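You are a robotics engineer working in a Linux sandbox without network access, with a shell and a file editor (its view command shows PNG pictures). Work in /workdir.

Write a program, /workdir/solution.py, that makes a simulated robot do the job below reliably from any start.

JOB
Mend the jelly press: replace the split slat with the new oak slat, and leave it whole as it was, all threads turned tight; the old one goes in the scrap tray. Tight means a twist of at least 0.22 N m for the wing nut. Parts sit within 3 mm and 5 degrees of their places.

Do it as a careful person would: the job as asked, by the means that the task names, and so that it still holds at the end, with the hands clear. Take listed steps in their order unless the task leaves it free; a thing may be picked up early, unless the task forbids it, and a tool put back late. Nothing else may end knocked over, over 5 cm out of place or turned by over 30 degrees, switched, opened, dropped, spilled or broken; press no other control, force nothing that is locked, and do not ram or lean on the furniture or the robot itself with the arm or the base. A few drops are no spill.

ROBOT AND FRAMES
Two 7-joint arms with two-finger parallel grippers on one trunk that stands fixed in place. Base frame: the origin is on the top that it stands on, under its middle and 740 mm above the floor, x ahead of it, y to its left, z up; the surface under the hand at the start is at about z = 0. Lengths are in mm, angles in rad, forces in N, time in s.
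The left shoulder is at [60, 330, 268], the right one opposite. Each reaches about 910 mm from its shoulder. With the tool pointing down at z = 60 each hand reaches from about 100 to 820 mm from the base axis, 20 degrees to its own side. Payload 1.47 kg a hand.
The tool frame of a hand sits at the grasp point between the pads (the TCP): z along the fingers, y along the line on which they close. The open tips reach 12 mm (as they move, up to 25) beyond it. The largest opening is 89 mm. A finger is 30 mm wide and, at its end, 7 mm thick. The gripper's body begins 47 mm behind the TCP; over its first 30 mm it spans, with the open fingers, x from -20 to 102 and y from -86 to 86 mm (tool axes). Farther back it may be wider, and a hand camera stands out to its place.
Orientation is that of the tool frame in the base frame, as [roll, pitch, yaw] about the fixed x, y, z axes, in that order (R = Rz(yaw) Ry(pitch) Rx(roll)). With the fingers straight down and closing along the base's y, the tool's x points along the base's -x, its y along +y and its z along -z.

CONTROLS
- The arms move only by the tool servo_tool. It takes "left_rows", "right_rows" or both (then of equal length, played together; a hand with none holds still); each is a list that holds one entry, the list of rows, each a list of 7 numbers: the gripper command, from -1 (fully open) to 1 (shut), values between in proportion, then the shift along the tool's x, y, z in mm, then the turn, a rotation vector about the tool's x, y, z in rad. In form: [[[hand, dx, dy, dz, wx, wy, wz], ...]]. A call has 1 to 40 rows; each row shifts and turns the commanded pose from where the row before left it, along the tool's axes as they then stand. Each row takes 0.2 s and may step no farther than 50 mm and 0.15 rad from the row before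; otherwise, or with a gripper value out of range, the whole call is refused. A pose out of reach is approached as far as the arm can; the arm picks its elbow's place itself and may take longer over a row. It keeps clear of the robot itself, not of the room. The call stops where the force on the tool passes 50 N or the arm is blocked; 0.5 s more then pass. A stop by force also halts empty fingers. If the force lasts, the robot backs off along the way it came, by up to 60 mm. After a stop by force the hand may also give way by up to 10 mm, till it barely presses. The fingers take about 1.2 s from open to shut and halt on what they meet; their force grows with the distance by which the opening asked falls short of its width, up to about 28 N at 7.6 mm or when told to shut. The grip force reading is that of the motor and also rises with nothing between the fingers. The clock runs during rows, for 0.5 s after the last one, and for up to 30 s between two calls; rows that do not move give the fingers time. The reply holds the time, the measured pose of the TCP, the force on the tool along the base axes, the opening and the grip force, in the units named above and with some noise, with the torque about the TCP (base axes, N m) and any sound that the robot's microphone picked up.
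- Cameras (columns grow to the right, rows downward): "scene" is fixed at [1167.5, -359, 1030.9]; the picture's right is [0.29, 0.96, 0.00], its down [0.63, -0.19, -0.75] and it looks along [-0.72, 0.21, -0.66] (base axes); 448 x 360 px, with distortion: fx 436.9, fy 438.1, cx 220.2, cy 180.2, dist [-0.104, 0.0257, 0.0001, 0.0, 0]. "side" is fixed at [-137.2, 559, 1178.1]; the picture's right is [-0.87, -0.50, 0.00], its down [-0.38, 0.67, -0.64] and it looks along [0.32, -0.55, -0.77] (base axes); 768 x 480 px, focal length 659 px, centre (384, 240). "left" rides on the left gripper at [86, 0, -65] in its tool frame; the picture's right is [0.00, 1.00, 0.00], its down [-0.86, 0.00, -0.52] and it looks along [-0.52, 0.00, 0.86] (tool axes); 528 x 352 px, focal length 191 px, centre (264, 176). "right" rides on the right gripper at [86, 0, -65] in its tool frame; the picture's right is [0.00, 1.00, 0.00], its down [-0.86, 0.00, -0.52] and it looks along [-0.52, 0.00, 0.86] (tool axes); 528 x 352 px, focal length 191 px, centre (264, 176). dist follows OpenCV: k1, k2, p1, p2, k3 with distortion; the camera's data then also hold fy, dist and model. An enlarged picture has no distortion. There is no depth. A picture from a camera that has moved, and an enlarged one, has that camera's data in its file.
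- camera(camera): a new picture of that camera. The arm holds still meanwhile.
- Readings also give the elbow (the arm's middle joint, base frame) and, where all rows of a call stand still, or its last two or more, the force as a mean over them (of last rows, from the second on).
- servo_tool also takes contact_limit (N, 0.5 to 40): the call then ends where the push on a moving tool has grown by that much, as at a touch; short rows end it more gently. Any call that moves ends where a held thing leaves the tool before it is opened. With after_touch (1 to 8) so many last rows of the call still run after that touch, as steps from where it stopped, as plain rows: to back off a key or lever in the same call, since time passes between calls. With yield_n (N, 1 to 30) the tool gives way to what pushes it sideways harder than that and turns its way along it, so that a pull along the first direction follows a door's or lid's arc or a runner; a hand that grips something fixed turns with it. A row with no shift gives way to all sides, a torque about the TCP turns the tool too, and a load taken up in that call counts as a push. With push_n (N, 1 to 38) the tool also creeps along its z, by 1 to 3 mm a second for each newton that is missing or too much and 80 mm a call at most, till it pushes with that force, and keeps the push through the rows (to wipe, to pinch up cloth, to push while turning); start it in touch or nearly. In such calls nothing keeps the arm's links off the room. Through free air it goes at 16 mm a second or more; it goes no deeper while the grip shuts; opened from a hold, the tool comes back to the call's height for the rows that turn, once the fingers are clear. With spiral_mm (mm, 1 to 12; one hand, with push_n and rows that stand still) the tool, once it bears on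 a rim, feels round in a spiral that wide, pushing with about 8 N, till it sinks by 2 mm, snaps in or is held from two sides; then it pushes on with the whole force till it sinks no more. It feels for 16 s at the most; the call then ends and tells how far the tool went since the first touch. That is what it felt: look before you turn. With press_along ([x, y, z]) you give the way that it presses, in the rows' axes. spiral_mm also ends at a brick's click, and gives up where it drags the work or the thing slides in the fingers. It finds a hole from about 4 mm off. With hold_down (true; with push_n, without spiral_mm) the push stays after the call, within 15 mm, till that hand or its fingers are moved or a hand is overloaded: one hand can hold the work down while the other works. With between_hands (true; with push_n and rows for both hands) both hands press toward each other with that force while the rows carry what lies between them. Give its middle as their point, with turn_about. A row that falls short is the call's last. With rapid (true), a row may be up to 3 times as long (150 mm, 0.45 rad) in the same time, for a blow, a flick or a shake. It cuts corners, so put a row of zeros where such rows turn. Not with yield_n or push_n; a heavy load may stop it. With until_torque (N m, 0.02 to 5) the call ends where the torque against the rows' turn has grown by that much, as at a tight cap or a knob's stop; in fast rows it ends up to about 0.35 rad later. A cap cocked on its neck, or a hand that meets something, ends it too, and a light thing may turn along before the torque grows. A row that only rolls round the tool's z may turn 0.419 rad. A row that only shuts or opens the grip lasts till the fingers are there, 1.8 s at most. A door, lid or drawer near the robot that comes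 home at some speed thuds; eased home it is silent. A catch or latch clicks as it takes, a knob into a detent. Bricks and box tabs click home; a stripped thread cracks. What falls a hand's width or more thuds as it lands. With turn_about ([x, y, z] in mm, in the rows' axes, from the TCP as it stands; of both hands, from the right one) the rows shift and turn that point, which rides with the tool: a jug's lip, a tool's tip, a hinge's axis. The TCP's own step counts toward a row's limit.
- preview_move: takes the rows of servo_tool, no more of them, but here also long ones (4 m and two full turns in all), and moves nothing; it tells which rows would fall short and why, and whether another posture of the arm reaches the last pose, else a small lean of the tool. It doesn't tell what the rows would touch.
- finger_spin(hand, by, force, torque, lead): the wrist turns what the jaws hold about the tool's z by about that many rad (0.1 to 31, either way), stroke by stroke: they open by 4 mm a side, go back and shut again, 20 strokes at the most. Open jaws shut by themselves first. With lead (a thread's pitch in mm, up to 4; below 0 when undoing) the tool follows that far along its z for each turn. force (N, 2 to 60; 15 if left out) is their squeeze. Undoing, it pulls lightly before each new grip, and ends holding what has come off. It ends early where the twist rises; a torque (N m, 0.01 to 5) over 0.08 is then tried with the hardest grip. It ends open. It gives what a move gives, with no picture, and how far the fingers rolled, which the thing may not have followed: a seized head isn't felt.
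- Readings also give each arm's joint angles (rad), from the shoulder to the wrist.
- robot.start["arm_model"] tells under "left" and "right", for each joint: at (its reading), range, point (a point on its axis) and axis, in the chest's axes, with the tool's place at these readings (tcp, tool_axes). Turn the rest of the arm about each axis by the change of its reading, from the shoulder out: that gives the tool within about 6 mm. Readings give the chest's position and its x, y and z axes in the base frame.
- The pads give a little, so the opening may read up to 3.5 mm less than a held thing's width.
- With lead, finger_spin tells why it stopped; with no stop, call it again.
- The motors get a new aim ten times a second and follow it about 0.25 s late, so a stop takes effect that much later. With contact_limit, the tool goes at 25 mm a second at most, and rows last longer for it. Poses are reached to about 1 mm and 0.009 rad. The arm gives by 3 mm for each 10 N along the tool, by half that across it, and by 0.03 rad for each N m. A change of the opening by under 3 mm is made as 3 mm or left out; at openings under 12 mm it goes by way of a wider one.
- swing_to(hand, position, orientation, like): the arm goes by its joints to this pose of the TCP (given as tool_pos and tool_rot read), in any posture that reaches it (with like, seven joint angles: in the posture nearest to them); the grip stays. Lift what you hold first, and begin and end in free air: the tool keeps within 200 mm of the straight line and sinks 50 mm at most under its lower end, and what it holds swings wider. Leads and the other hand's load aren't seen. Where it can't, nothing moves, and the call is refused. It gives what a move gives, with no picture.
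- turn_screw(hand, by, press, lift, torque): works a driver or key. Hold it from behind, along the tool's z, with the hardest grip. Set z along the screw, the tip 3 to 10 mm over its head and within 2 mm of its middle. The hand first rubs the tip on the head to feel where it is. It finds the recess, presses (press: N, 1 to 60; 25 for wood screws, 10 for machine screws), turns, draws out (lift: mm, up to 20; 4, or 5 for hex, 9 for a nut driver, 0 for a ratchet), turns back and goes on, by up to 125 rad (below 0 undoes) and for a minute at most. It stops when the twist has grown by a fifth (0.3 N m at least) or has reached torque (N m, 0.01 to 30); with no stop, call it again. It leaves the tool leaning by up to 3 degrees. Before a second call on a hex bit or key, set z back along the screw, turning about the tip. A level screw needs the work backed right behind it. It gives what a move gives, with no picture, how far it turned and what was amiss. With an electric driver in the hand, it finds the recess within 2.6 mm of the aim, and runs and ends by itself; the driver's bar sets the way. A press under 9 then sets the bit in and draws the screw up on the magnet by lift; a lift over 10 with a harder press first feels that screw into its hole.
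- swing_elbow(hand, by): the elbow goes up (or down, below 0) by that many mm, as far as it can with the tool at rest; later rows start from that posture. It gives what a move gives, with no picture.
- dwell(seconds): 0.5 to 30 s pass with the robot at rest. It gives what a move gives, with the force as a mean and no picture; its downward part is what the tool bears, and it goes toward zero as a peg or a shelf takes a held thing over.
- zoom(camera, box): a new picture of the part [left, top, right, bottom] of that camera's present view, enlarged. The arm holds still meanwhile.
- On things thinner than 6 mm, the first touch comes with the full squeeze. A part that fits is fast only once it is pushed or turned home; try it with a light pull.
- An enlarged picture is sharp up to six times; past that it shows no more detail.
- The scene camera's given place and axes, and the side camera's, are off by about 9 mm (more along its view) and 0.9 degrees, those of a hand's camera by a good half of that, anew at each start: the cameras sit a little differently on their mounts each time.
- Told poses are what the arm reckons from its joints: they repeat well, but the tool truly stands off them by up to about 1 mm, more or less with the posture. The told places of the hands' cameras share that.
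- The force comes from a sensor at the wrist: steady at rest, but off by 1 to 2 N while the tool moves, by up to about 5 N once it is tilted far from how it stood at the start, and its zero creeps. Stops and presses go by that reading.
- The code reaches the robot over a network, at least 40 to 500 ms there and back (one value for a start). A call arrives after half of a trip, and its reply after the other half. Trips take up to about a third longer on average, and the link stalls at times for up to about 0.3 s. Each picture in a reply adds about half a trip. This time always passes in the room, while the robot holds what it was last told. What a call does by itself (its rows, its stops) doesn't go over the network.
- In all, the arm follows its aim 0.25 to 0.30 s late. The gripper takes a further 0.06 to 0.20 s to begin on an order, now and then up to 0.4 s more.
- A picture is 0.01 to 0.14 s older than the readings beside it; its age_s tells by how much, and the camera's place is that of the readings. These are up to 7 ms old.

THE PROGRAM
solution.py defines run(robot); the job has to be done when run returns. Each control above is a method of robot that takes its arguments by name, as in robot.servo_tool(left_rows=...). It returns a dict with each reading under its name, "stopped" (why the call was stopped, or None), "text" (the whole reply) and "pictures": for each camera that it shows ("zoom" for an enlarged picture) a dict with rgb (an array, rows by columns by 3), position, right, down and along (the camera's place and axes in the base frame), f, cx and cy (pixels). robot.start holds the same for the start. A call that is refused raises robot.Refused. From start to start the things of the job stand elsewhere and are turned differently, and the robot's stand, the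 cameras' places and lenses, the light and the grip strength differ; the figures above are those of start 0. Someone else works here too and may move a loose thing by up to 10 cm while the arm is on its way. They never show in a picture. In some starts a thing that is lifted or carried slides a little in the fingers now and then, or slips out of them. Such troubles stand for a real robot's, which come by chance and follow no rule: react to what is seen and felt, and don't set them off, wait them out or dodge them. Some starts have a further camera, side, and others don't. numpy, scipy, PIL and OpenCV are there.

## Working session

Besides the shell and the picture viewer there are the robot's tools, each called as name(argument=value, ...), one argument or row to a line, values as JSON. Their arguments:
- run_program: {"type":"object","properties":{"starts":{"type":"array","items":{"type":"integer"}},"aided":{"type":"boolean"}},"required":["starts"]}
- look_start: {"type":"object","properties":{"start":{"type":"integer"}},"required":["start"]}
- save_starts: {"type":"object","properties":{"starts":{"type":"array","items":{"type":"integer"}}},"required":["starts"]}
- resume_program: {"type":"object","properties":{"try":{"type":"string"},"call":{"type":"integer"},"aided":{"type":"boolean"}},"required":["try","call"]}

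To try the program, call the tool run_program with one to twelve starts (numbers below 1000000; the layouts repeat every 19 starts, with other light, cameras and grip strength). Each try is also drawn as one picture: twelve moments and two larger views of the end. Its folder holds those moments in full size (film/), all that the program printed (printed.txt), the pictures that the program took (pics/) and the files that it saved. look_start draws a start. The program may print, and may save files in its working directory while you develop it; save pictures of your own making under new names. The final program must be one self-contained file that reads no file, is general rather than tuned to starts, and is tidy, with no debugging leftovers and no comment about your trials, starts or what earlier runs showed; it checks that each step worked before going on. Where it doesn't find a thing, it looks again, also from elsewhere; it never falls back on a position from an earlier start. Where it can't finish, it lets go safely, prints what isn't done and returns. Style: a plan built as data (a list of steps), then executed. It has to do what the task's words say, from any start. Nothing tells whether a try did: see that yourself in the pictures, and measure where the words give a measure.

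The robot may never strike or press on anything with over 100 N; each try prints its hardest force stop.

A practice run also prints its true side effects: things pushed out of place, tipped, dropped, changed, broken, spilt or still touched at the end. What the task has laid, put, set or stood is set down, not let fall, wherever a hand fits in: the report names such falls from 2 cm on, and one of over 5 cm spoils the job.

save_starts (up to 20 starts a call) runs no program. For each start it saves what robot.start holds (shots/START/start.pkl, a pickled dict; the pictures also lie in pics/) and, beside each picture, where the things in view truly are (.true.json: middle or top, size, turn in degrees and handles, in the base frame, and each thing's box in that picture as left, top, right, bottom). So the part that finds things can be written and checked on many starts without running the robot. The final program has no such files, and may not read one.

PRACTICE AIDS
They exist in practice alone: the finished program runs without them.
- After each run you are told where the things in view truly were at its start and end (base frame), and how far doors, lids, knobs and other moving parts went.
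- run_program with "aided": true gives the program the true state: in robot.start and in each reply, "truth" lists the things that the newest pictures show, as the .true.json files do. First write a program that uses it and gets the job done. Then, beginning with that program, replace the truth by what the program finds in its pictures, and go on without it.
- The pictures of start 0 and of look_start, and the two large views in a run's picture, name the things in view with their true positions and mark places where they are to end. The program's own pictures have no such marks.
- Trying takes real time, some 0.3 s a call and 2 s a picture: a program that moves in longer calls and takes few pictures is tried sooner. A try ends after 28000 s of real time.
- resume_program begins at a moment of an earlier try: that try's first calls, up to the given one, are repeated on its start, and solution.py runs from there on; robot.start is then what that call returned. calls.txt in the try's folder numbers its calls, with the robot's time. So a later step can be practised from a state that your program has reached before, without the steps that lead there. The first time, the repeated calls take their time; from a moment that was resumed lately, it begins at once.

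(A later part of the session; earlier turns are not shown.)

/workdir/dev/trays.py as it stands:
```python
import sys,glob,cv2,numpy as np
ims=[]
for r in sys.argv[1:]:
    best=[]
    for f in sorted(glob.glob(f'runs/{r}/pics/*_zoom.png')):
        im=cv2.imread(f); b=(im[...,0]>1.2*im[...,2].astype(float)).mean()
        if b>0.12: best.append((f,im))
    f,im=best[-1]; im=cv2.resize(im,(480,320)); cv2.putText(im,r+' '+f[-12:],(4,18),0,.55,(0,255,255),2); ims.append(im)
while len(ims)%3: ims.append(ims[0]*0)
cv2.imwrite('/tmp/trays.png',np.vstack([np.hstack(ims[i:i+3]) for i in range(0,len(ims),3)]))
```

run_program(
  starts=[300,301,302,303,304,305,306,307,308,309,310,311],
)

```text
start 300: the program ran to its end; ended at 1092 s after 697 calls; force stops 0; side effects: none; picture: runs/067_start300/film.png
truly, at the start (base frame, mm): jelly press base middle [318.0, 62.0, 109.0], turned -143.0 degrees; oak slat middle [244.0, -305.0, 52.0], turned -91.0 degrees; oak slat middle [274.0, 76.0, 68.0], turned -107.0 degrees; oak slat middle [274.0, 47.0, 68.0], turned -71.0 degrees; oak slat middle [291.0, 24.0, 68.0], turned -35.0 degrees; oak slat middle [319.0, 16.0, 68.0], turned 1.0 degrees; oak slat middle [345.0, 25.0, 68.0], turned 37.0 degrees; oak slat middle [362.0, 49.0, 68.0], turned 73.0 degrees; oak slat middle [361.0, 77.0, 68.0], turned 109.0 degrees; oak slat middle [344.0, 100.0, 68.0], turned 145.0 degrees; oak slat middle [317.0, 108.0, 68.0], turned -179.0 degrees; cage hoop middle [318.0, 62.0, 104.0], turned -143.0 degrees; filling collar middle [318.0, 62.0, 123.0], turned -143.0 degrees; press yoke middle [318.0, 62.0, 183.0], turned -143.0 degrees; wing nut middle [387.0, 114.0, 202.0], turned -143.0 degrees; wing nut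 middle [248.0, 10.0, 202.0], turned -143.0 degrees
truly, at the end (base frame, mm): jelly press base middle [319.0, 62.0, 109.0], turned -143.0 degrees; oak slat middle [291.0, 99.0, 68.0], turned -143.0 degrees; oak slat middle [275.0, 75.0, 68.0], turned -107.0 degrees; oak slat middle [275.0, 47.0, 68.0], turned -71.0 degrees; oak slat middle [292.0, 24.0, 68.0], turned -35.0 degrees; oak slat middle [319.0, 15.0, 68.0], turned 1.0 degrees; oak slat middle [346.0, 25.0, 68.0], turned 37.0 degrees; oak slat middle [363.0, 48.0, 68.0], turned 73.0 degrees; oak slat middle [362.0, 76.0, 68.0], turned 109.0 degrees; oak slat middle [345.0, 99.0, 68.0], turned 145.0 degrees; oak slat middle [318.0, 108.0, 68.0], turned -180.0 degrees; cage hoop middle [319.0, 62.0, 104.0], turned -143.0 degrees; filling collar middle [319.0, 61.0, 123.0], turned -143.0 degrees; press yoke middle [319.0, 62.0, 183.0], turned -143.0 degrees; wing nut middle [388.0, 114.0, 202.0], turned -73.0 degrees; wing nut middle [249.0, 9.0, 202.0], turned -64.0 degrees
yoke: it slipped out of the fingers
yoke: it slipped out of the fingers

start 301: the program ran to its end; ended at 974 s after 636 calls; force stops 0; side effects: none; picture: runs/067_start301/film.png
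truly, at the start (base frame, mm): jelly press base middle [391.0, -127.0, 109.0], turned -101.0 degrees; oak slat middle [328.0, -351.0, 52.0], turned -90.0 degrees; oak slat middle [350.0, -146.0, 68.0], turned -65.0 degrees; oak slat middle [369.0, -167.0, 68.0], turned -29.0 degrees; oak slat middle [397.0, -172.0, 68.0], turned 7.0 degrees; oak slat middle [423.0, -161.0, 68.0], turned 43.0 degrees; oak slat middle [436.0, -136.0, 68.0], turned 79.0 degrees; oak slat middle [433.0, -107.0, 68.0], turned 115.0 degrees; oak slat middle [414.0, -87.0, 68.0], turned 151.0 degrees; oak slat middle [386.0, -81.0, 68.0], turned -173.0 degrees; oak slat middle [360.0, -93.0, 68.0], turned -137.0 degrees; cage hoop middle [391.0, -127.0, 104.0], turned -101.0 degrees; filling collar middle [391.0, -127.0, 123.0], turned -101.0 degrees; press yoke middle [391.0, -127.0, 183.0], turned -101.0 degrees; wing nut middle [408.0, -41.0, 202.0], turned -101.0 degrees; wing nut middle [374.0, -212.0, 202.0], turned -101.0 degrees
truly, at the end (base frame, mm): jelly press base middle [392.0, -126.0, 109.0], turned -101.0 degrees; oak slat middle [347.0, -117.0, 68.0], turned -102.0 degrees; oak slat middle [350.0, -145.0, 68.0], turned -65.0 degrees; oak slat middle [370.0, -166.0, 68.0], turned -30.0 degrees; oak slat middle [397.0, -172.0, 68.0], turned 7.0 degrees; oak slat middle [423.0, -160.0, 68.0], turned 43.0 degrees; oak slat middle [437.0, -135.0, 68.0], turned 79.0 degrees; oak slat middle [434.0, -107.0, 68.0], turned 115.0 degrees; oak slat middle [414.0, -86.0, 68.0], turned 151.0 degrees; oak slat middle [387.0, -80.0, 68.0], turned -173.0 degrees; oak slat middle [361.0, -92.0, 68.0], turned -137.0 degrees; cage hoop middle [392.0, -126.0, 104.0], turned -101.0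 degrees; filling collar middle [393.0, -126.0, 123.0], turned -99.0 degrees; press yoke middle [393.0, -126.0, 183.0], turned -101.0 degrees; wing nut middle [409.0, -41.0, 202.0], turned 95.0 degrees; wing nut middle [375.0, -211.0, 202.0], turned -107.0 degrees

start 302: the program ran to its end; ended at 1115 s after 650 calls; force stops 0; side effects: none; picture: runs/067_start302/film.png
truly, at the start (base frame, mm): jelly press base middle [299.0, 126.0, 109.0], turned -114.0 degrees; oak slat middle [204.0, -156.0, 52.0], turned -93.0 degrees; oak slat middle [254.0, 116.0, 68.0], turned -78.0 degrees; oak slat middle [269.0, 92.0, 68.0], turned -42.0 degrees; oak slat middle [295.0, 80.0, 68.0], turned -6.0 degrees; oak slat middle [322.0, 86.0, 68.0], turned 30.0 degrees; oak slat middle [341.0, 108.0, 68.0], turned 66.0 degrees; oak slat middle [344.0, 136.0, 68.0], turned 102.0 degrees; oak slat middle [304.0, 172.0, 68.0], turned 174.0 degrees; oak slat middle [276.0, 166.0, 68.0], turned -150.0 degrees; cage hoop middle [299.0, 126.0, 104.0], turned -114.0 degrees; filling collar middle [299.0, 126.0, 123.0], turned -114.0 degrees; press yoke middle [299.0, 126.0, 183.0], turned -114.0 degrees; wing nut middle [334.0, 206.0, 202.0], turned -114.0 degrees; wing nut middle [264.0, 47.0, 202.0], turned -114.0 degrees; split slat middle [257.0, 145.0, 68.0], turned -114.0 degrees
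truly, at the end (base frame, mm): jelly press base middle [299.0, 127.0, 109.0], turned -114.0 degrees; oak slat middle [257.0, 146.0, 68.0], turned -114.0 degrees; oak slat middle [254.0, 118.0, 68.0], turned -78.0 degrees; oak slat middle [268.0, 93.0, 68.0], turned -42.0 degrees; oak slat middle [294.0, 82.0, 68.0], turned -6.0 degrees; oak slat middle [322.0, 88.0, 68.0], turned 30.0 degrees; oak slat middle [341.0, 108.0, 68.0], turned 66.0 degrees; oak slat middle [344.0, 137.0, 68.0], turned 102.0 degrees; oak slat middle [304.0, 173.0, 68.0], turned 174.0 degrees; oak slat middle [276.0, 167.0, 68.0], turned -150.0 degrees; cage hoop middle [299.0, 128.0, 104.0], turned -113.0 degrees; filling collar middle [299.0, 128.0, 123.0], turned -110.0 degrees; press yoke middle [300.0, 128.0, 183.0], turned -114.0 degrees; wing nut middle [335.0, 207.0, 202.0], turned 113.0 degrees; wing nut middle [264.0, 48.0, 202.0], turned 118.0 degrees; split slat middle [313.0, -223.0, 27.0], turned -154.0 degrees

start 303: the program ran to its end; ended at 1066 s after 667 calls; force stops 0; side effects: none; picture: runs/067_start303/film.png
truly, at the start (base frame, mm): jelly press base middle [350.0, 89.0, 109.0], turned -111.0 degrees; oak slat middle [296.0, -70.0, 52.0], turned -87.0 degrees; oak slat middle [306.0, 77.0, 68.0], turned -75.0 degrees; oak slat middle [347.0, 43.0, 68.0], turned -3.0 degrees; oak slat middle [375.0, 50.0, 68.0], turned 33.0 degrees; oak slat middle [393.0, 72.0, 68.0], turned 69.0 degrees; oak slat middle [395.0, 101.0, 68.0], turned 105.0 degrees; oak slat middle [379.0, 125.0, 68.0], turned 141.0 degrees; oak slat middle [353.0, 135.0, 68.0], turned 177.0 degrees; oak slat middle [325.0, 128.0, 68.0], turned -147.0 degrees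; cage hoop middle [350.0, 89.0, 104.0], turned -111.0 degrees; filling collar middle [350.0, 89.0, 123.0], turned -111.0 degrees; press yoke middle [350.0, 89.0, 183.0], turned -111.0 degrees; wing nut middle [382.0, 170.0, 202.0], turned -111.0 degrees; wing nut middle [318.0, 8.0, 202.0], turned -111.0 degrees; split slat middle [307.0, 106.0, 68.0], turned -111.0 degrees
truly, at the end (base frame, mm): jelly press base middle [348.0, 87.0, 109.0], turned -112.0 degrees; oak slat middle [306.0, 105.0, 68.0], turned -111.0 degrees; oak slat middle [304.0, 76.0, 68.0], turned -75.0 degrees; oak slat middle [345.0, 42.0, 68.0], turned -4.0 degrees; oak slat middle [373.0, 49.0, 68.0], turned 32.0 degrees; oak slat middle [391.0, 71.0, 68.0], turned 68.0 degrees; oak slat middle [393.0, 99.0, 68.0], turned 105.0 degrees; oak slat middle [378.0, 123.0, 68.0], turned 140.0 degrees; oak slat middle [351.0, 133.0, 68.0], turned 176.0 degrees; oak slat middle [324.0, 126.0, 68.0], turned -147.0 degrees; cage hoop middle [348.0, 88.0, 104.0], turned -112.0 degrees; filling collar middle [348.0, 87.0, 123.0], turned -112.0 degrees; press yoke middle [349.0, 87.0, 183.0], turned -111.0 degrees; wing nut middle [380.0, 168.0, 202.0], turned 109.0 degrees; wing nut middle [316.0, 6.0, 202.0], turned -75.0 degrees; split slat middle [410.0, -127.0, 27.0], turned 89.0 degrees

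start 304: the program ran to its end; ended at 1133 s after 694 calls; force stops 0; side effects: none; picture: runs/067_start304/film.png
truly, at the start (base frame, mm): jelly press base middle [295.0, 53.0, 109.0], turned -115.0 degrees; oak slat middle [253.0, -267.0, 52.0], turned -89.0 degrees; oak slat middle [249.0, 44.0, 68.0], turned -79.0 degrees; oak slat middle [263.0, 19.0, 68.0], turned -43.0 degrees; oak slat middle [289.0, 7.0, 68.0], turned -7.0 degrees; oak slat middle [317.0, 12.0, 68.0], turned 29.0 degrees; oak slat middle [336.0, 33.0, 68.0], turned 65.0 degrees; oak slat middle [340.0, 61.0, 68.0], turned 101.0 degrees; cage hoop middle [295.0, 53.0, 104.0], turned -115.0 degrees; filling collar middle [295.0, 53.0, 123.0], turned -115.0 degrees; press yoke middle [295.0, 53.0, 183.0], turned -115.0 degrees; wing nut middle [332.0, 131.0, 202.0], turned -115.0 degrees; wing nut middle [257.0, -26.0, 202.0], turned -115.0 degrees; split slat middle [253.0, 72.0, 68.0], turned -115.0 degrees; scrap tray inside top [346.0, -180.0, 16.0], turned 95.0 degrees; scrap tray middle [346.0, -180.0, 25.0], turned 95.0 degrees
truly, at the end (base frame, mm): jelly press base middle [296.0, 52.0, 109.0], turned -116.0 degrees; oak slat middle [254.0, 72.0, 68.0], turned -115.0 degrees; oak slat middle [250.0, 44.0, 68.0], turned -80.0 degrees; oak slat middle [264.0, 19.0, 68.0], turned -44.0 degrees; oak slat middle [290.0, 7.0, 68.0], turned -7.0 degrees; oak slat middle [318.0, 12.0, 68.0], turned 28.0 degrees; oak slat middle [337.0, 32.0, 68.0], turned 64.0 degrees; oak slat middle [341.0, 60.0, 68.0], turned 100.0 degrees; cage hoop middle [296.0, 53.0, 104.0], turned -116.0 degrees; filling collar middle [296.0, 52.0, 123.0], turned -115.0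 degrees; press yoke middle [296.0, 52.0, 183.0], turned -116.0 degrees; wing nut middle [333.0, 131.0, 202.0], turned 111.0 degrees; wing nut middle [258.0, -26.0, 202.0], turned -71.0 degrees; split slat middle [348.0, -181.0, 27.0], turned -57.0 degrees; scrap tray inside top [347.0, -180.0, 16.0], turned 95.0 degrees; press board middle [310.0, -67.0, 14.0], turned -89.0 degrees
hoop: it slipped out of the fingers

start 305: the program ran to its end; ended at 1093 s after 652 calls; force stops 0; side effects: none; picture: runs/067_start305/film.png
truly, at the start (base frame, mm): jelly press base middle [375.0, -82.0, 109.0], turned -113.0 degrees; oak slat middle [311.0, -332.0, 52.0], turned -89.0 degrees; oak slat middle [331.0, -93.0, 68.0], turned -77.0 degrees; oak slat middle [345.0, -117.0, 68.0], turned -41.0 degrees; oak slat middle [371.0, -128.0, 68.0], turned -5.0 degrees; oak slat middle [399.0, -122.0, 68.0], turned 31.0 degrees; oak slat middle [418.0, -100.0, 68.0], turned 67.0 degrees; oak slat middle [420.0, -72.0, 68.0], turned 103.0 degrees; oak slat middle [406.0, -48.0, 68.0], turned 139.0 degrees; oak slat middle [379.0, -36.0, 68.0], turned 175.0 degrees; oak slat middle [352.0, -43.0, 68.0], turned -149.0 degrees; cage hoop middle [375.0, -82.0, 104.0], turned -113.0 degrees; filling collar middle [375.0, -82.0, 123.0], turned -113.0 degrees; press yoke middle [375.0, -82.0, 183.0], turned -113.0 degrees; wing nut middle [410.0, -2.0, 202.0], turned -113.0 degrees; wing nut middle [341.0, -162.0, 202.0], turned -113.0 degrees
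truly, at the end (base frame, mm): jelly press base middle [374.0, -82.0, 109.0], turned -113.0 degrees; oak slat middle [331.0, -64.0, 68.0], turned -113.0 degrees; oak slat middle [329.0, -92.0, 68.0], turned -77.0 degrees; oak slat middle [343.0, -117.0, 68.0], turned -41.0 degrees; oak slat middle [369.0, -128.0, 68.0], turned -5.0 degrees; oak slat middle [397.0, -122.0, 68.0], turned 31.0 degrees; oak slat middle [416.0, -100.0, 68.0], turned 67.0 degrees; oak slat middle [418.0, -72.0, 68.0], turned 103.0 degrees; oak slat middle [404.0, -48.0, 68.0], turned 139.0 degrees; oak slat middle [378.0, -36.0, 68.0], turned 175.0 degrees; oak slat middle [350.0, -43.0, 68.0], turned -149.0 degrees; cage hoop middle [374.0, -82.0, 104.0], turned -114.0 degrees; filling collar middle [374.0, -82.0, 123.0], turned -114.0 degrees; press yoke middle [374.0, -82.0, 183.0], turned -113.0 degrees; wing nut middle [408.0, -2.0, 202.0], turned 101.0 degrees; wing nut middle [339.0, -162.0, 202.0], turned 83.0 degrees

start 306: the program ran to its end; ended at 1026 s after 662 calls; force stops 0; side effects: none; picture: runs/067_start306/film.png
truly, at the start (base frame, mm): jelly press base middle [289.0, -9.0, 109.0], turned -111.0 degrees; oak slat middle [196.0, -220.0, 52.0], turned -94.0 degrees; oak slat middle [245.0, -21.0, 68.0], turned -75.0 degrees; oak slat middle [260.0, -45.0, 68.0], turned -39.0 degrees; oak slat middle [286.0, -55.0, 68.0], turned -3.0 degrees; oak slat middle [314.0, -48.0, 68.0], turned 33.0 degrees; oak slat middle [332.0, -26.0, 68.0], turned 69.0 degrees; oak slat middle [334.0, 3.0, 68.0], turned 105.0 degrees; cage hoop middle [289.0, -9.0, 104.0], turned -111.0 degrees; filling collar middle [289.0, -9.0, 123.0], turned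 -111.0 degrees; press yoke middle [289.0, -9.0, 183.0], turned -111.0 degrees; wing nut middle [321.0, 72.0, 202.0], turned -111.0 degrees; wing nut middle [257.0, -90.0, 202.0], turned -111.0 degrees; split slat middle [246.0, 8.0, 68.0], turned -111.0 degrees; scrap tray inside top [309.0, -231.0, 16.0], turned -12.0 degrees
truly, at the end (base frame, mm): jelly press base middle [288.0, -9.0, 109.0], turned -112.0 degrees; oak slat middle [245.0, 8.0, 68.0], turned -111.0 degrees; oak slat middle [244.0, -21.0, 68.0], turned -76.0 degrees; oak slat middle [259.0, -45.0, 68.0], turned -40.0 degrees; oak slat middle [285.0, -55.0, 68.0], turned -4.0 degrees; oak slat middle [313.0, -48.0, 68.0], turned 32.0 degrees; oak slat middle [331.0, -26.0, 68.0], turned 68.0 degrees; oak slat middle [333.0, 2.0, 68.0], turned 104.0 degrees; cage hoop middle [289.0, -9.0, 104.0], turned -111.0 degrees; filling collar middle [289.0, -9.0, 123.0], turned -111.0 degrees; press yoke middle [289.0, -9.0, 183.0], turned -112.0 degrees; wing nut middle [320.0, 72.0, 202.0], turned 109.0 degrees; wing nut middle [256.0, -90.0, 202.0], turned 105.0 degrees; split slat middle [309.0, -234.0, 27.0], turned 163.0 degrees; scrap tray inside top [309.0, -230.0, 16.0], turned -12.0 degrees; press board middle [269.0, -24.0, 14.0], turned -94.0 degrees

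start 307: the program ran to its end; ended at 1247 s after 646 calls; force stops 0; side effects: none; picture: runs/067_start307/film.png
truly, at the start (base frame, mm): jelly press base middle [278.0, 91.0, 109.0], turned -72.0 degrees; oak slat middle [207.0, -158.0, 52.0], turned -90.0 degrees; oak slat middle [250.0, 54.0, 68.0], turned -36.0 degrees; oak slat middle [277.0, 45.0, 68.0], turned 0.0 degrees; oak slat middle [304.0, 54.0, 68.0], turned 36.0 degrees; oak slat middle [321.0, 77.0, 68.0], turned 72.0 degrees; oak slat middle [322.0, 105.0, 68.0], turned 108.0 degrees; oak slat middle [305.0, 128.0, 68.0], turned 144.0 degrees; oak slat middle [278.0, 137.0, 68.0], turned 180.0 degrees; oak slat middle [251.0, 129.0, 68.0], turned -144.0 degrees; oak slat middle [234.0, 106.0, 68.0], turned -108.0 degrees; cage hoop middle [278.0, 91.0, 104.0], turned -72.0 degrees; filling collar middle [278.0, 91.0, 123.0], turned -72.0 degrees; press yoke middle [278.0, 91.0, 183.0], turned -72.0 degrees; wing nut middle [251.0, 174.0, 202.0], turned -72.0 degrees; wing nut middle [304.0, 8.0, 202.0], turned -72.0 degrees
truly, at the end (base frame, mm): jelly press base middle [278.0, 92.0, 109.0], turned -72.0 degrees; oak slat middle [235.0, 78.0, 68.0], turned -72.0 degrees; oak slat middle [251.0, 55.0, 68.0], turned -36.0 degrees; oak slat middle [278.0, 46.0, 68.0], turned -1.0 degrees; oak slat middle [305.0, 55.0, 68.0], turned 35.0 degrees; oak slat middle [322.0, 77.0, 68.0], turned 72.0 degrees; oak slat middle [322.0, 106.0, 68.0], turned 108.0 degrees; oak slat middle [305.0, 129.0, 68.0], turned 144.0 degrees; oak slat middle [278.0, 138.0, 68.0], turned 180.0 degrees; oak slat middle [251.0, 129.0, 68.0], turned -144.0 degrees; oak slat middle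 [234.0, 106.0, 68.0], turned -109.0 degrees; cage hoop middle [266.0, -70.0, 21.0], turned -9.0 degrees; filling collar middle [280.0, -353.0, 18.0], turned 0.0 degrees; press yoke middle [354.0, -77.0, 70.0], turned -102.0 degrees; wing nut middle [293.0, -149.0, 23.0], turned 99.0 degrees; wing nut middle [354.0, -448.0, 11.0], turned 106.0 degrees
hoop: it slipped out of the fingers
hoop: the fingers missed the hoop
hoop: the hoop was not where it had been
hoop: the fingers missed the hoop
hoop: the fingers met something beside the hoop
hoop: the fingers met something beside the hoop
hoop: the fingers met something beside the hoop
hoop: the fingers met something beside the hoop
Stopped: the hoop could not be brought. Not done: put the hoop back; put the collar back; put the yoke back; screw the second wing nut on tight; screw the first wing nut on tight; look the press over

start 308: the program ran to its end; ended at 1070 s after 638 calls; force stops 0; side effects: none; picture: runs/067_start308/film.png
truly, at the start (base frame, mm): jelly press base middle [354.0, 58.0, 109.0], turned -129.0 degrees; oak slat middle [268.0, -259.0, 52.0], turned -95.0 degrees; oak slat middle [308.0, 61.0, 68.0], turned -93.0 degrees; oak slat middle [315.0, 33.0, 68.0], turned -57.0 degrees; oak slat middle [337.0, 15.0, 68.0], turned -21.0 degrees; oak slat middle [366.0, 13.0, 68.0], turned 15.0 degrees; oak slat middle [390.0, 29.0, 68.0], turned 51.0 degrees; oak slat middle [400.0, 55.0, 68.0], turned 87.0 degrees; oak slat middle [393.0, 83.0, 68.0], turned 123.0 degrees; oak slat middle [371.0, 101.0, 68.0], turned 159.0 degrees; oak slat middle [342.0, 102.0, 68.0], turned -165.0 degrees; cage hoop middle [354.0, 58.0, 104.0], turned -129.0 degrees; filling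 collar middle [354.0, 58.0, 123.0], turned -129.0 degrees; press yoke middle [354.0, 58.0, 183.0], turned -129.0 degrees; wing nut middle [409.0, 125.0, 202.0], turned -129.0 degrees; wing nut middle [299.0, -9.0, 202.0], turned -129.0 degrees
truly, at the end (base frame, mm): jelly press base middle [353.0, 58.0, 109.0], turned -130.0 degrees; oak slat middle [317.0, 88.0, 68.0], turned -130.0 degrees; oak slat middle [307.0, 61.0, 68.0], turned -94.0 degrees; oak slat middle [314.0, 34.0, 68.0], turned -58.0 degrees; oak slat middle [365.0, 14.0, 68.0], turned 14.0 degrees; oak slat middle [389.0, 29.0, 68.0], turned 50.0 degrees; oak slat middle [399.0, 55.0, 68.0], turned 86.0 degrees; oak slat middle [392.0, 83.0, 68.0], turned 122.0 degrees; oak slat middle [370.0, 101.0, 68.0], turned 158.0 degrees; oak slat middle [342.0, 103.0, 68.0], turned -166.0 degrees; cage hoop middle [353.0, 59.0, 104.0], turned -130.0 degrees; filling collar middle [353.0, 59.0, 123.0], turned -130.0 degrees; press yoke middle [353.0, 59.0, 183.0], turned -129.0 degrees; wing nut middle [409.0, 125.0, 202.0], turned 109.0 degrees; wing nut middle [298.0, -9.0, 202.0], turned 106.0 degrees; split slat middle [375.0, -331.0, 27.0], turned -84.0 degrees

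start 309: the program ran to its end; ended at 1064 s after 678 calls; force stops 0; side effects: none; picture: runs/067_start309/film.png
truly, at the start (base frame, mm): jelly press base middle [336.0, 99.0, 109.0], turned -90.0 degrees; oak slat middle [312.0, -170.0, 52.0], turned -86.0 degrees; oak slat middle [299.0, 72.0, 68.0], turned -54.0 degrees; oak slat middle [322.0, 56.0, 68.0], turned -18.0 degrees; oak slat middle [350.0, 56.0, 68.0], turned 18.0 degrees; oak slat middle [373.0, 73.0, 68.0], turned 54.0 degrees; oak slat middle [382.0, 100.0, 68.0], turned 90.0 degrees; oak slat middle [373.0, 127.0, 68.0], turned 126.0 degrees; oak slat middle [350.0, 143.0, 68.0], turned 162.0 degrees; oak slat middle [321.0, 143.0, 68.0], turned -162.0 degrees; cage hoop middle [336.0, 99.0, 104.0], turned -90.0 degrees; filling collar middle [336.0, 99.0, 123.0], turned -90.0 degrees; press yoke middle [336.0, 99.0, 183.0], turned -90.0 degrees; wing nut middle [335.0, 186.0, 202.0], turned -90.0 degrees; wing nut middle [336.0, 12.0, 202.0], turned -90.0 degrees; split slat middle [290.0, 99.0, 68.0], turned -90.0 degrees
truly, at the end (base frame, mm): jelly press base middle [335.0, 99.0, 109.0], turned -90.0 degrees; oak slat middle [289.0, 99.0, 68.0], turned -89.0 degrees; oak slat middle [298.0, 72.0, 68.0], turned -54.0 degrees; oak slat middle [320.0, 55.0, 68.0], turned -18.0 degrees; oak slat middle [349.0, 55.0, 68.0], turned 18.0 degrees; oak slat middle [372.0, 72.0, 68.0], turned 54.0 degrees; oak slat middle [381.0, 99.0, 68.0], turned 90.0 degrees; oak slat middle [372.0, 126.0, 68.0], turned 126.0 degrees; oak slat middle [349.0, 143.0, 68.0], turned 162.0 degrees; oak slat middle [320.0, 143.0, 68.0], turned -162.0 degrees; cage hoop middle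 [334.0, 98.0, 104.0], turned -85.0 degrees; filling collar middle [335.0, 98.0, 123.0], turned -90.0 degrees; press yoke middle [335.0, 99.0, 183.0], turned -90.0 degrees; wing nut middle [335.0, 186.0, 202.0], turned 119.0 degrees; wing nut middle [335.0, 12.0, 202.0], turned 104.0 degrees; split slat middle [417.0, -152.0, 27.0], turned -16.0 degrees
hoop: the hoop was not where it had been

start 310: the program ran to its end; ended at 1257 s after 653 calls; force stops 0; side effects: none; picture: runs/067_start310/film.png
truly, at the start (base frame, mm): jelly press base middle [237.0, -73.0, 109.0], turned -87.0 degrees; oak slat middle [205.0, -235.0, 52.0], turned -90.0 degrees; oak slat middle [201.0, -101.0, 68.0], turned -51.0 degrees; oak slat middle [253.0, -116.0, 68.0], turned 21.0 degrees; oak slat middle [275.0, -98.0, 68.0], turned 57.0 degrees; oak slat middle [283.0, -70.0, 68.0], turned 93.0 degrees; oak slat middle [273.0, -44.0, 68.0], turned 129.0 degrees; oak slat middle [249.0, -28.0, 68.0], turned 165.0 degrees; oak slat middle [221.0, -30.0, 68.0], turned -159.0 degrees; oak slat middle [198.0, -47.0, 68.0], turned -123.0 degrees; cage hoop middle [237.0, -73.0, 104.0], turned -87.0 degrees; filling collar middle [237.0, -73.0, 123.0], turned -87.0 degrees; press yoke middle [237.0, -73.0, 183.0], turned -87.0 degrees; wing nut middle [233.0, 14.0, 202.0], turned -87.0 degrees; wing nut middle [241.0, -160.0, 202.0], turned -87.0 degrees; split slat middle [191.0, -75.0, 68.0], turned -87.0 degrees
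truly, at the end (base frame, mm): jelly press base middle [236.0, -73.0, 109.0], turned -87.0 degrees; oak slat middle [189.0, -75.0, 68.0], turned -88.0 degrees; oak slat middle [200.0, -102.0, 68.0], turned -51.0 degrees; oak slat middle [251.0, -116.0, 68.0], turned 21.0 degrees; oak slat middle [274.0, -98.0, 68.0], turned 57.0 degrees; oak slat middle [282.0, -71.0, 68.0], turned 93.0 degrees; oak slat middle [272.0, -44.0, 68.0], turned 129.0 degrees; oak slat middle [248.0, -29.0, 68.0], turned 165.0 degrees; oak slat middle [219.0, -30.0, 68.0], turned -159.0 degrees; oak slat middle [197.0, -48.0, 68.0], turned -123.0 degrees; cage hoop middle [235.0, -72.0, 104.0], turned -87.0 degrees; filling collar middle [236.0, -73.0, 123.0], turned -87.0 degrees; press yoke middle [236.0, -72.0, 183.0], turned -87.0 degrees; wing nut middle [232.0, 14.0, 202.0], turned 114.0 degrees; wing nut middle [239.0, -160.0, 202.0], turned 92.0 degrees; split slat middle [318.0, -295.0, 27.0], turned 26.0 degrees

start 311: the program ran to its end; ended at 1191 s after 652 calls; force stops 0; side effects: none; picture: runs/067_start311/film.png
truly, at the start (base frame, mm): jelly press base middle [371.0, 90.0, 109.0], turned -77.0 degrees; oak slat middle [274.0, -224.0, 52.0], turned -96.0 degrees; oak slat middle [341.0, 56.0, 68.0], turned -41.0 degrees; oak slat middle [367.0, 45.0, 68.0], turned -5.0 degrees; oak slat middle [395.0, 51.0, 68.0], turned 31.0 degrees; oak slat middle [414.0, 72.0, 68.0], turned 67.0 degrees; oak slat middle [416.0, 101.0, 68.0], turned 103.0 degrees; oak slat middle [402.0, 125.0, 68.0], turned 139.0 degrees; oak slat middle [375.0, 136.0, 68.0], turned 175.0 degrees; oak slat middle [348.0, 130.0, 68.0], turned -149.0 degrees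; oak slat middle [329.0, 108.0, 68.0], turned -113.0 degrees; cage hoop middle [371.0, 90.0, 104.0], turned -77.0 degrees; filling collar middle [371.0, 90.0, 123.0], turned -77.0 degrees; press yoke middle [371.0, 90.0, 183.0], turned -77.0 degrees; wing nut middle [352.0, 175.0, 202.0], turned -77.0 degrees; wing nut middle [391.0, 6.0, 202.0], turned -77.0 degrees
truly, at the end (base frame, mm): jelly press base middle [369.0, 88.0, 109.0], turned -77.0 degrees; oak slat middle [324.0, 78.0, 68.0], turned -77.0 degrees; oak slat middle [365.0, 42.0, 68.0], turned -5.0 degrees; oak slat middle [393.0, 48.0, 68.0], turned 31.0 degrees; oak slat middle [412.0, 70.0, 68.0], turned 67.0 degrees; oak slat middle [414.0, 98.0, 68.0], turned 103.0 degrees; oak slat middle [400.0, 122.0, 68.0], turned 139.0 degrees; oak slat middle [374.0, 134.0, 68.0], turned 175.0 degrees; oak slat middle [346.0, 128.0, 68.0], turned -149.0 degrees; oak slat middle [327.0, 106.0, 68.0], turned -113.0 degrees; cage hoop middle [370.0, 88.0, 104.0], turned -78.0 degrees; filling collar middle [370.0, 87.0, 123.0], turned -76.0 degrees; press yoke middle [370.0, 88.0, 183.0], turned -77.0 degrees; wing nut middle [350.0, 173.0, 202.0], turned 59.0 degrees; wing nut middle [389.0, 3.0, 202.0], turned 44.0 degrees; split slat middle [381.0, -297.0, 27.0], turned -96.0 degrees
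```

```bash
cd /workdir && python dev/t_tray.py runs/067_start* 2>&1 | tail -14; python dev/trays.py 067_start300 067_start301 067_start305; cat runs/067_start307/printed.txt; ls runs/067_start307/pics | tail -40
```

```text
runs/067_start300 [('029', 31, 0, 0), ('031', 24, 0, 0), ('336', 19, 0, 0), ('348', 674, 519, 403), ('350', 952, 767, 644)]
runs/067_start301 [('028', 0, 0, 0), ('030', 0, 0, 0), ('327', 14, 6, 1), ('339', 508, 381, 257), ('341', 475, 348, 226)]
runs/067_start302 [('030', 1, 0, 0), ('032', 3, 0, 0), ('335', 3, 0, 0), ('348', 569, 470, 387), ('350', 1040, 925, 827)]
runs/067_start303 [('029', 3, 0, 0), ('031', 6, 0, 0), ('332', 2, 0, 0), ('343', 817, 680, 562), ('346', 755, 608, 486)]
runs/067_start304 [('029', 76, 3, 0), ('031', 103, 9, 0), ('341', 248, 157, 121), ('352', 1045, 838, 696), ('355', 1168, 941, 825)]
runs/067_start305 [('030', 25, 0, 0), ('032', 20, 0, 0), ('345', 102, 47, 32), ('357', 748, 565, 440), ('359', 913, 725, 589)]
runs/067_start306 [('028', 31, 0, 0), ('030', 32, 0, 0), ('339', 53, 15, 4), ('351', 780, 645, 537), ('353', 681, 533, 419)]
runs/067_start307 [('029', 11, 0, 0), ('031', 14, 0, 0), ('334', 346, 292, 245), ('347', 1011, 853, 712), ('349', 942, 819, 708)]
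runs/067_start308 [('029', 2, 0, 0), ('031', 4, 0, 0), ('322', 2, 0, 0), ('334', 790, 642, 513), ('336', 828, 670, 541)]
runs/067_start309 [('029', 0, 0, 0), ('031', 0, 0, 0), ('294', 474, 359, 275), ('340', 1, 0, 0), ('352', 705, 575, 451)]
runs/067_start310 [('033', 32, 0, 0), ('035', 38, 0, 0), ('254', 4884, 4662, 4449), ('344', 44, 0, 0), ('356', 793, 576, 450)]
runs/067_start311 [('031', 17, 0, 0), ('033', 33, 0, 0), ('342', 18, 0, 0), ('354', 717, 545, 426), ('357', 1133, 955, 832)]
hoop: it slipped out of the fingers
hoop: the fingers missed the hoop
hoop: the hoop was not where it had been
hoop: the fingers missed the hoop
hoop: the fingers met something beside the hoop
hoop: the fingers met something beside the hoop
hoop: the fingers met something beside the hoop
hoop: the fingers met something beside the hoop
Stopped: the hoop could not be brought. Not done: put the hoop back; put the collar back; put the yoke back; screw the second wing nut on tight; screw the first wing nut on tight; look the press over
649_zoom.json
649_zoom.png
651_zoom.json
651_zoom.png
653_zoom.json
653_zoom.png
655_zoom.json
655_zoom.png
657_zoom.json
657_zoom.png
659_zoom.json
659_zoom.png
663_zoom.json
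663_zoom.png
671_zoom.json
671_zoom.png
673_zoom.json
673_zoom.png
675_zoom.json
675_zoom.png
677_zoom.json
677_zoom.png
679_zoom.json
679_zoom.png
681_zoom.json
681_zoom.png
683_zoom.json
683_zoom.png
685_zoom.json
685_zoom.png
687_zoom.json
687_zoom.png
689_zoom.json
689_zoom.png
691_zoom.json
691_zoom.png
693_zoom.json
693_zoom.png
697_zoom.json
697_zoom.png
```

View /workdir/runs/067_start307/film.png

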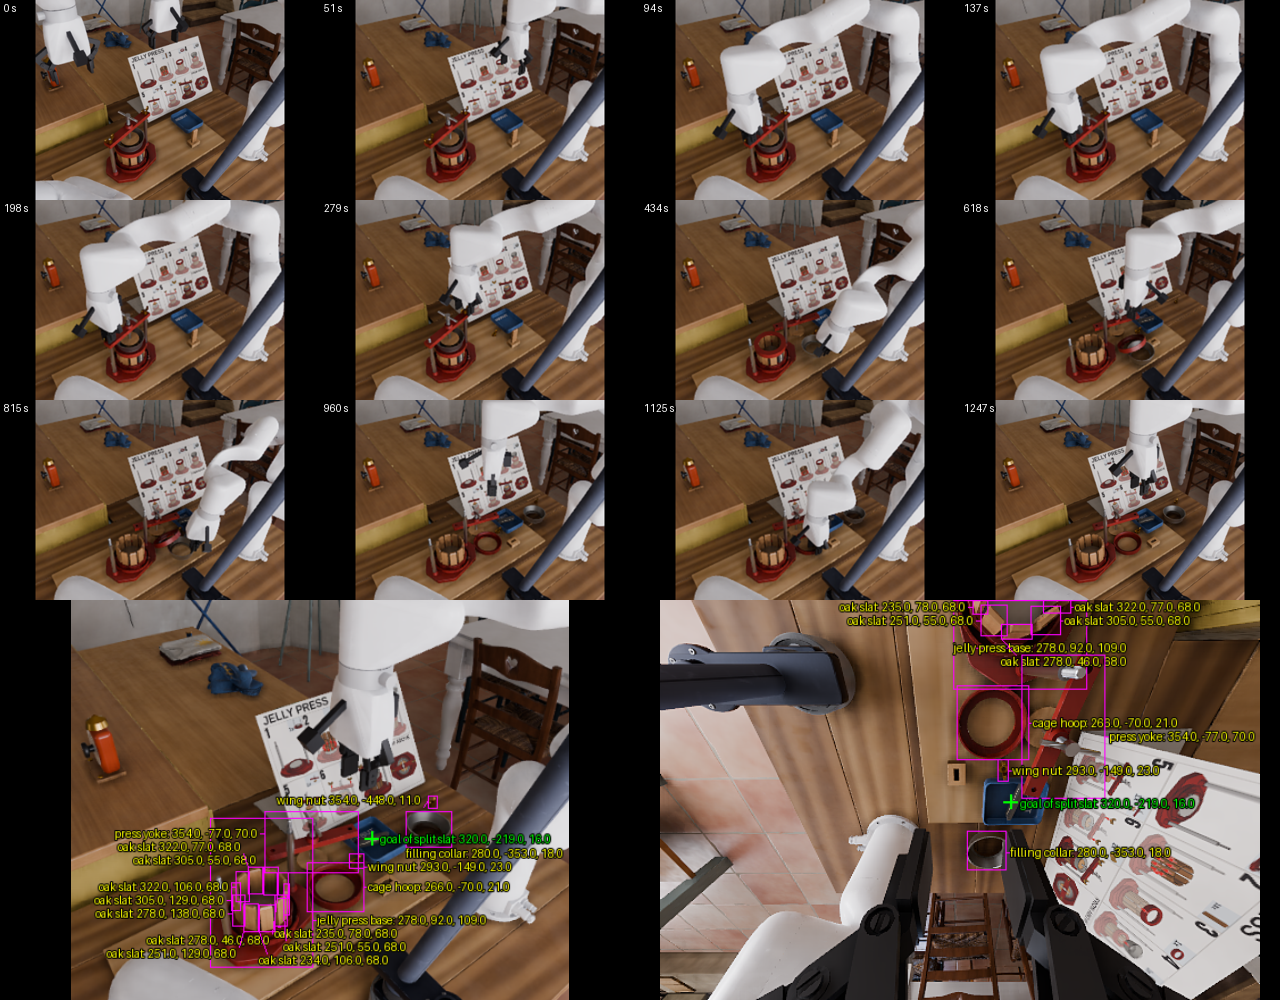

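View /tmp/trays.png

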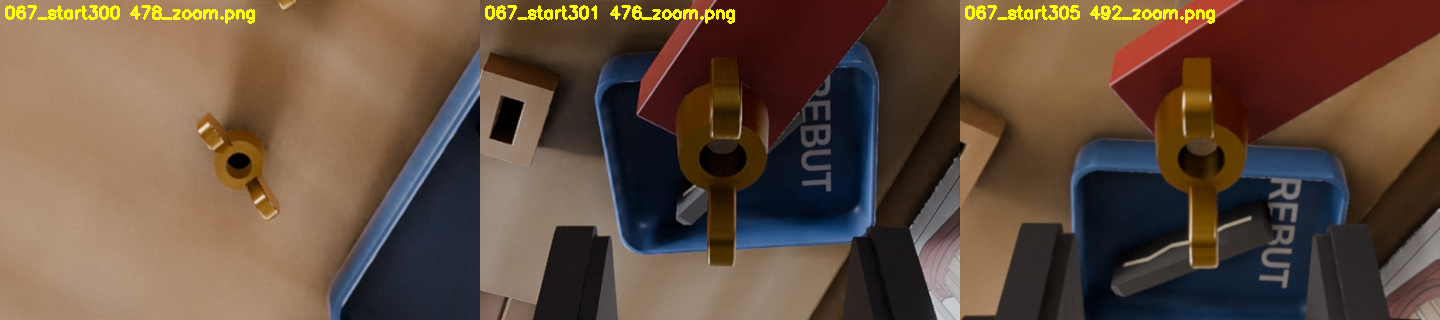

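```bash
cd /workdir && wc -l runs/067_start307/calls.txt && sed -n '380,660p' runs/067_start307/calls.txt | cut -c1-170
```

```text
646 runs/067_start307/calls.txt
380 677.7 s zoom
381 681.2 s servo_tool
382 681.3 s zoom
383 690.9 s servo_tool
384 691.0 s zoom
385 692.6 s servo_tool
386 692.6 s zoom
387 697.7 s servo_tool
388 697.8 s zoom
389 715.8 s servo_tool
390 715.9 s zoom
391 719.4 s servo_tool
392 719.4 s zoom
393 731.4 s servo_tool
394 731.5 s zoom
395 731.8 s preview_move
396 736.2 s servo_tool
397 739.2 s servo_tool
398 739.3 s zoom
399 740.4 s servo_tool
400 742.8 s servo_tool
401 744.6 s servo_tool
402 746.0 s servo_tool
403 747.9 s servo_tool
404 750.3 s servo_tool
405 750.4 s zoom
406 752.9 s servo_tool
407 753.0 s zoom
408 756.5 s servo_tool
409 756.5 s zoom
410 758.2 s servo_tool
411 758.3 s zoom
412 763.4 s servo_tool
413 763.5 s zoom
414 768.4 s servo_tool
415 768.5 s zoom
416 774.2 s servo_tool
417 774.2 s zoom
418 780.7 s servo_tool
419 780.8 s zoom
420 783.1 s servo_tool
421 783.1 s zoom
422 785.3 s servo_tool
423 785.4 s zoom
424 787.4 s servo_tool
425 787.4 s zoom
426 790.8 s servo_tool
427 790.9 s zoom
428 791.4 s preview_move
429 792.6 s servo_tool
430 798.5 s servo_tool
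431 806.5 s servo_tool
432 806.5 s zoom
433 807.6 s servo_tool
434 808.4 s servo_tool
435 809.2 s servo_tool
436 812.0 s servo_tool
437 813.4 s servo_tool
438 815.4 s servo_tool
439 815.7 s preview_move
440 824.5 s servo_tool
441 826.1 s servo_tool
442 826.2 s zoom
443 828.9 s servo_tool
444 831.6 s servo_tool
445 832.9 s servo_tool
446 834.1 s servo_tool
447 835.3 s servo_tool
448 836.5 s servo_tool
449 837.3 s servo_tool
450 837.4 s zoom
451 837.7 s preview_move
452 838.9 s servo_tool
453 847.5 s servo_tool
454 848.4 s servo_tool
455 851.8 s servo_tool
456 851.8 s zoom
457 853.9 s servo_tool
458 855.1 s servo_tool
459 857.4 s swing_to
460 859.4 s servo_tool
461 859.5 s zoom
462 861.0 s servo_tool
463 861.0 s zoom
464 866.1 s servo_tool
465 866.2 s zoom
466 885.3 s servo_tool
467 885.3 s zoom
468 888.9 s servo_tool
469 888.9 s zoom
470 899.0 s servo_tool
471 899.1 s zoom
472 902.5 s servo_tool
473 902.6 s zoom
474 904.3 s servo_tool
475 904.4 s zoom
476 909.5 s servo_tool
477 909.6 s zoom
478 914.4 s servo_tool
479 914.5 s zoom
480 920.2 s servo_tool
481 920.2 s zoom
482 926.9 s servo_tool
483 927.0 s zoom
484 929.3 s servo_tool
485 929.4 s zoom
486 932.5 s servo_tool
487 932.6 s zoom
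488 935.2 s servo_tool
489 935.2 s zoom
490 938.6 s servo_tool
491 938.9 s zoom
492 939.1 s preview_move
493 944.0 s servo_tool
494 948.4 s servo_tool
495 948.5 s zoom
496 949.6 s servo_tool
497 950.4 s servo_tool
498 952.2 s servo_tool
499 953.6 s servo_tool
500 955.0 s servo_tool
501 957.1 s servo_tool
502 959.9 s servo_tool
503 960.0 s zoom
504 961.4 s servo_tool
505 961.5 s zoom
506 966.6 s servo_tool
507 966.6 s zoom
508 989.3 s servo_tool
509 989.3 s zoom
510 992.8 s servo_tool
511 992.9 s zoom
512 1001.6 s servo_tool
513 1001.6 s zoom
514 1005.1 s servo_tool
515 1005.2 s zoom
516 1006.9 s servo_tool
517 1007.0 s zoom
518 1012.1 s servo_tool
519 1012.2 s zoom
520 1017.4 s servo_tool
521 1017.5 s zoom
522 1023.2 s servo_tool
523 1023.2 s zoom
524 1029.3 s servo_tool
525 1029.3 s zoom
526 1031.7 s servo_tool
527 1031.7 s zoom
528 1034.9 s servo_tool
529 1034.9 s zoom
530 1037.5 s servo_tool
531 1037.5 s zoom
532 1040.9 s servo_tool
533 1040.9 s zoom
534 1042.3 s servo_tool
535 1044.4 s swing_to
536 1044.8 s preview_move
537 1051.2 s servo_tool
538 1056.2 s servo_tool
539 1056.3 s zoom
540 1057.2 s servo_tool
541 1058.0 s servo_tool
542 1058.8 s servo_tool
543 1059.7 s servo_tool
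544 1061.4 s servo_tool
545 1062.2 s servo_tool
546 1064.3 s servo_tool
547 1068.7 s servo_tool
548 1068.8 s zoom
549 1071.2 s servo_tool
550 1071.2 s zoom
551 1074.7 s servo_tool
552 1074.8 s zoom
553 1076.3 s servo_tool
554 1076.4 s zoom
555 1081.6 s servo_tool
556 1081.7 s zoom
557 1086.2 s servo_tool
558 1086.3 s zoom
559 1092.0 s servo_tool
560 1092.0 s zoom
561 1098.0 s servo_tool
562 1098.0 s zoom
563 1100.4 s servo_tool
564 1100.4 s zoom
565 1103.6 s servo_tool
566 1103.7 s zoom
567 1106.3 s servo_tool
568 1106.4 s zoom
569 1109.7 s servo_tool
570 1109.8 s zoom
571 1110.3 s preview_move
572 1114.8 s servo_tool
573 1119.8 s servo_tool
574 1119.8 s zoom
575 1120.9 s servo_tool
576 1121.7 s servo_tool
577 1122.5 s servo_tool
578 1124.2 s servo_tool
579 1125.1 s servo_tool
580 1127.1 s servo_tool
581 1129.1 s servo_tool
582 1129.2 s zoom
583 1131.7 s servo_tool
584 1131.8 s zoom
585 1135.3 s servo_tool
586 1135.3 s zoom
587 1137.0 s servo_tool
588 1137.1 s zoom
589 1142.2 s servo_tool
590 1142.2 s zoom
591 1147.1 s servo_tool
592 1147.2 s zoom
593 1152.9 s servo_tool
594 1152.9 s zoom
595 1159.6 s servo_tool
596 1159.7 s zoom
597 1162.0 s servo_tool
598 1162.1 s zoom
599 1165.3 s servo_tool
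600 1165.3 s zoom
601 1168.1 s servo_tool
602 1168.2 s zoom
603 1171.5 s servo_tool
604 1171.5 s zoom
605 1171.9 s preview_move
606 1176.3 s servo_tool
607 1181.4 s servo_tool
608 1181.4 s zoom
609 1182.3 s servo_tool
610 1183.2 s servo_tool
611 1185.0 s servo_tool
612 1185.8 s servo_tool
613 1187.8 s servo_tool
614 1189.2 s servo_tool
615 1189.3 s zoom
616 1191.7 s servo_tool
617 1191.7 s zoom
618 1195.2 s servo_tool
619 1195.3 s zoom
620 1197.0 s servo_tool
621 1197.1 s zoom
622 1202.2 s servo_tool
623 1202.2 s zoom
624 1206.8 s servo_tool
625 1206.9 s zoom
626 1212.6 s servo_tool
627 1212.7 s zoom
628 1219.3 s servo_tool
629 1219.4 s zoom
630 1221.8 s servo_tool
631 1221.8 s zoom
632 1225.1 s servo_tool
633 1225.1 s zoom
634 1227.7 s servo_tool
635 1227.8 s zoom
636 1231.1 s servo_tool
637 1231.2 s zoom
638 1231.5 s preview_move
639 1236.0 s servo_tool
640 1241.0 s servo_tool
641 1241.1 s zoom
642 1242.0 s servo_tool
643 1242.8 s servo_tool
644 1244.6 s servo_tool
645 1245.5 s servo_tool
646 1247.5 s servo_tool
```

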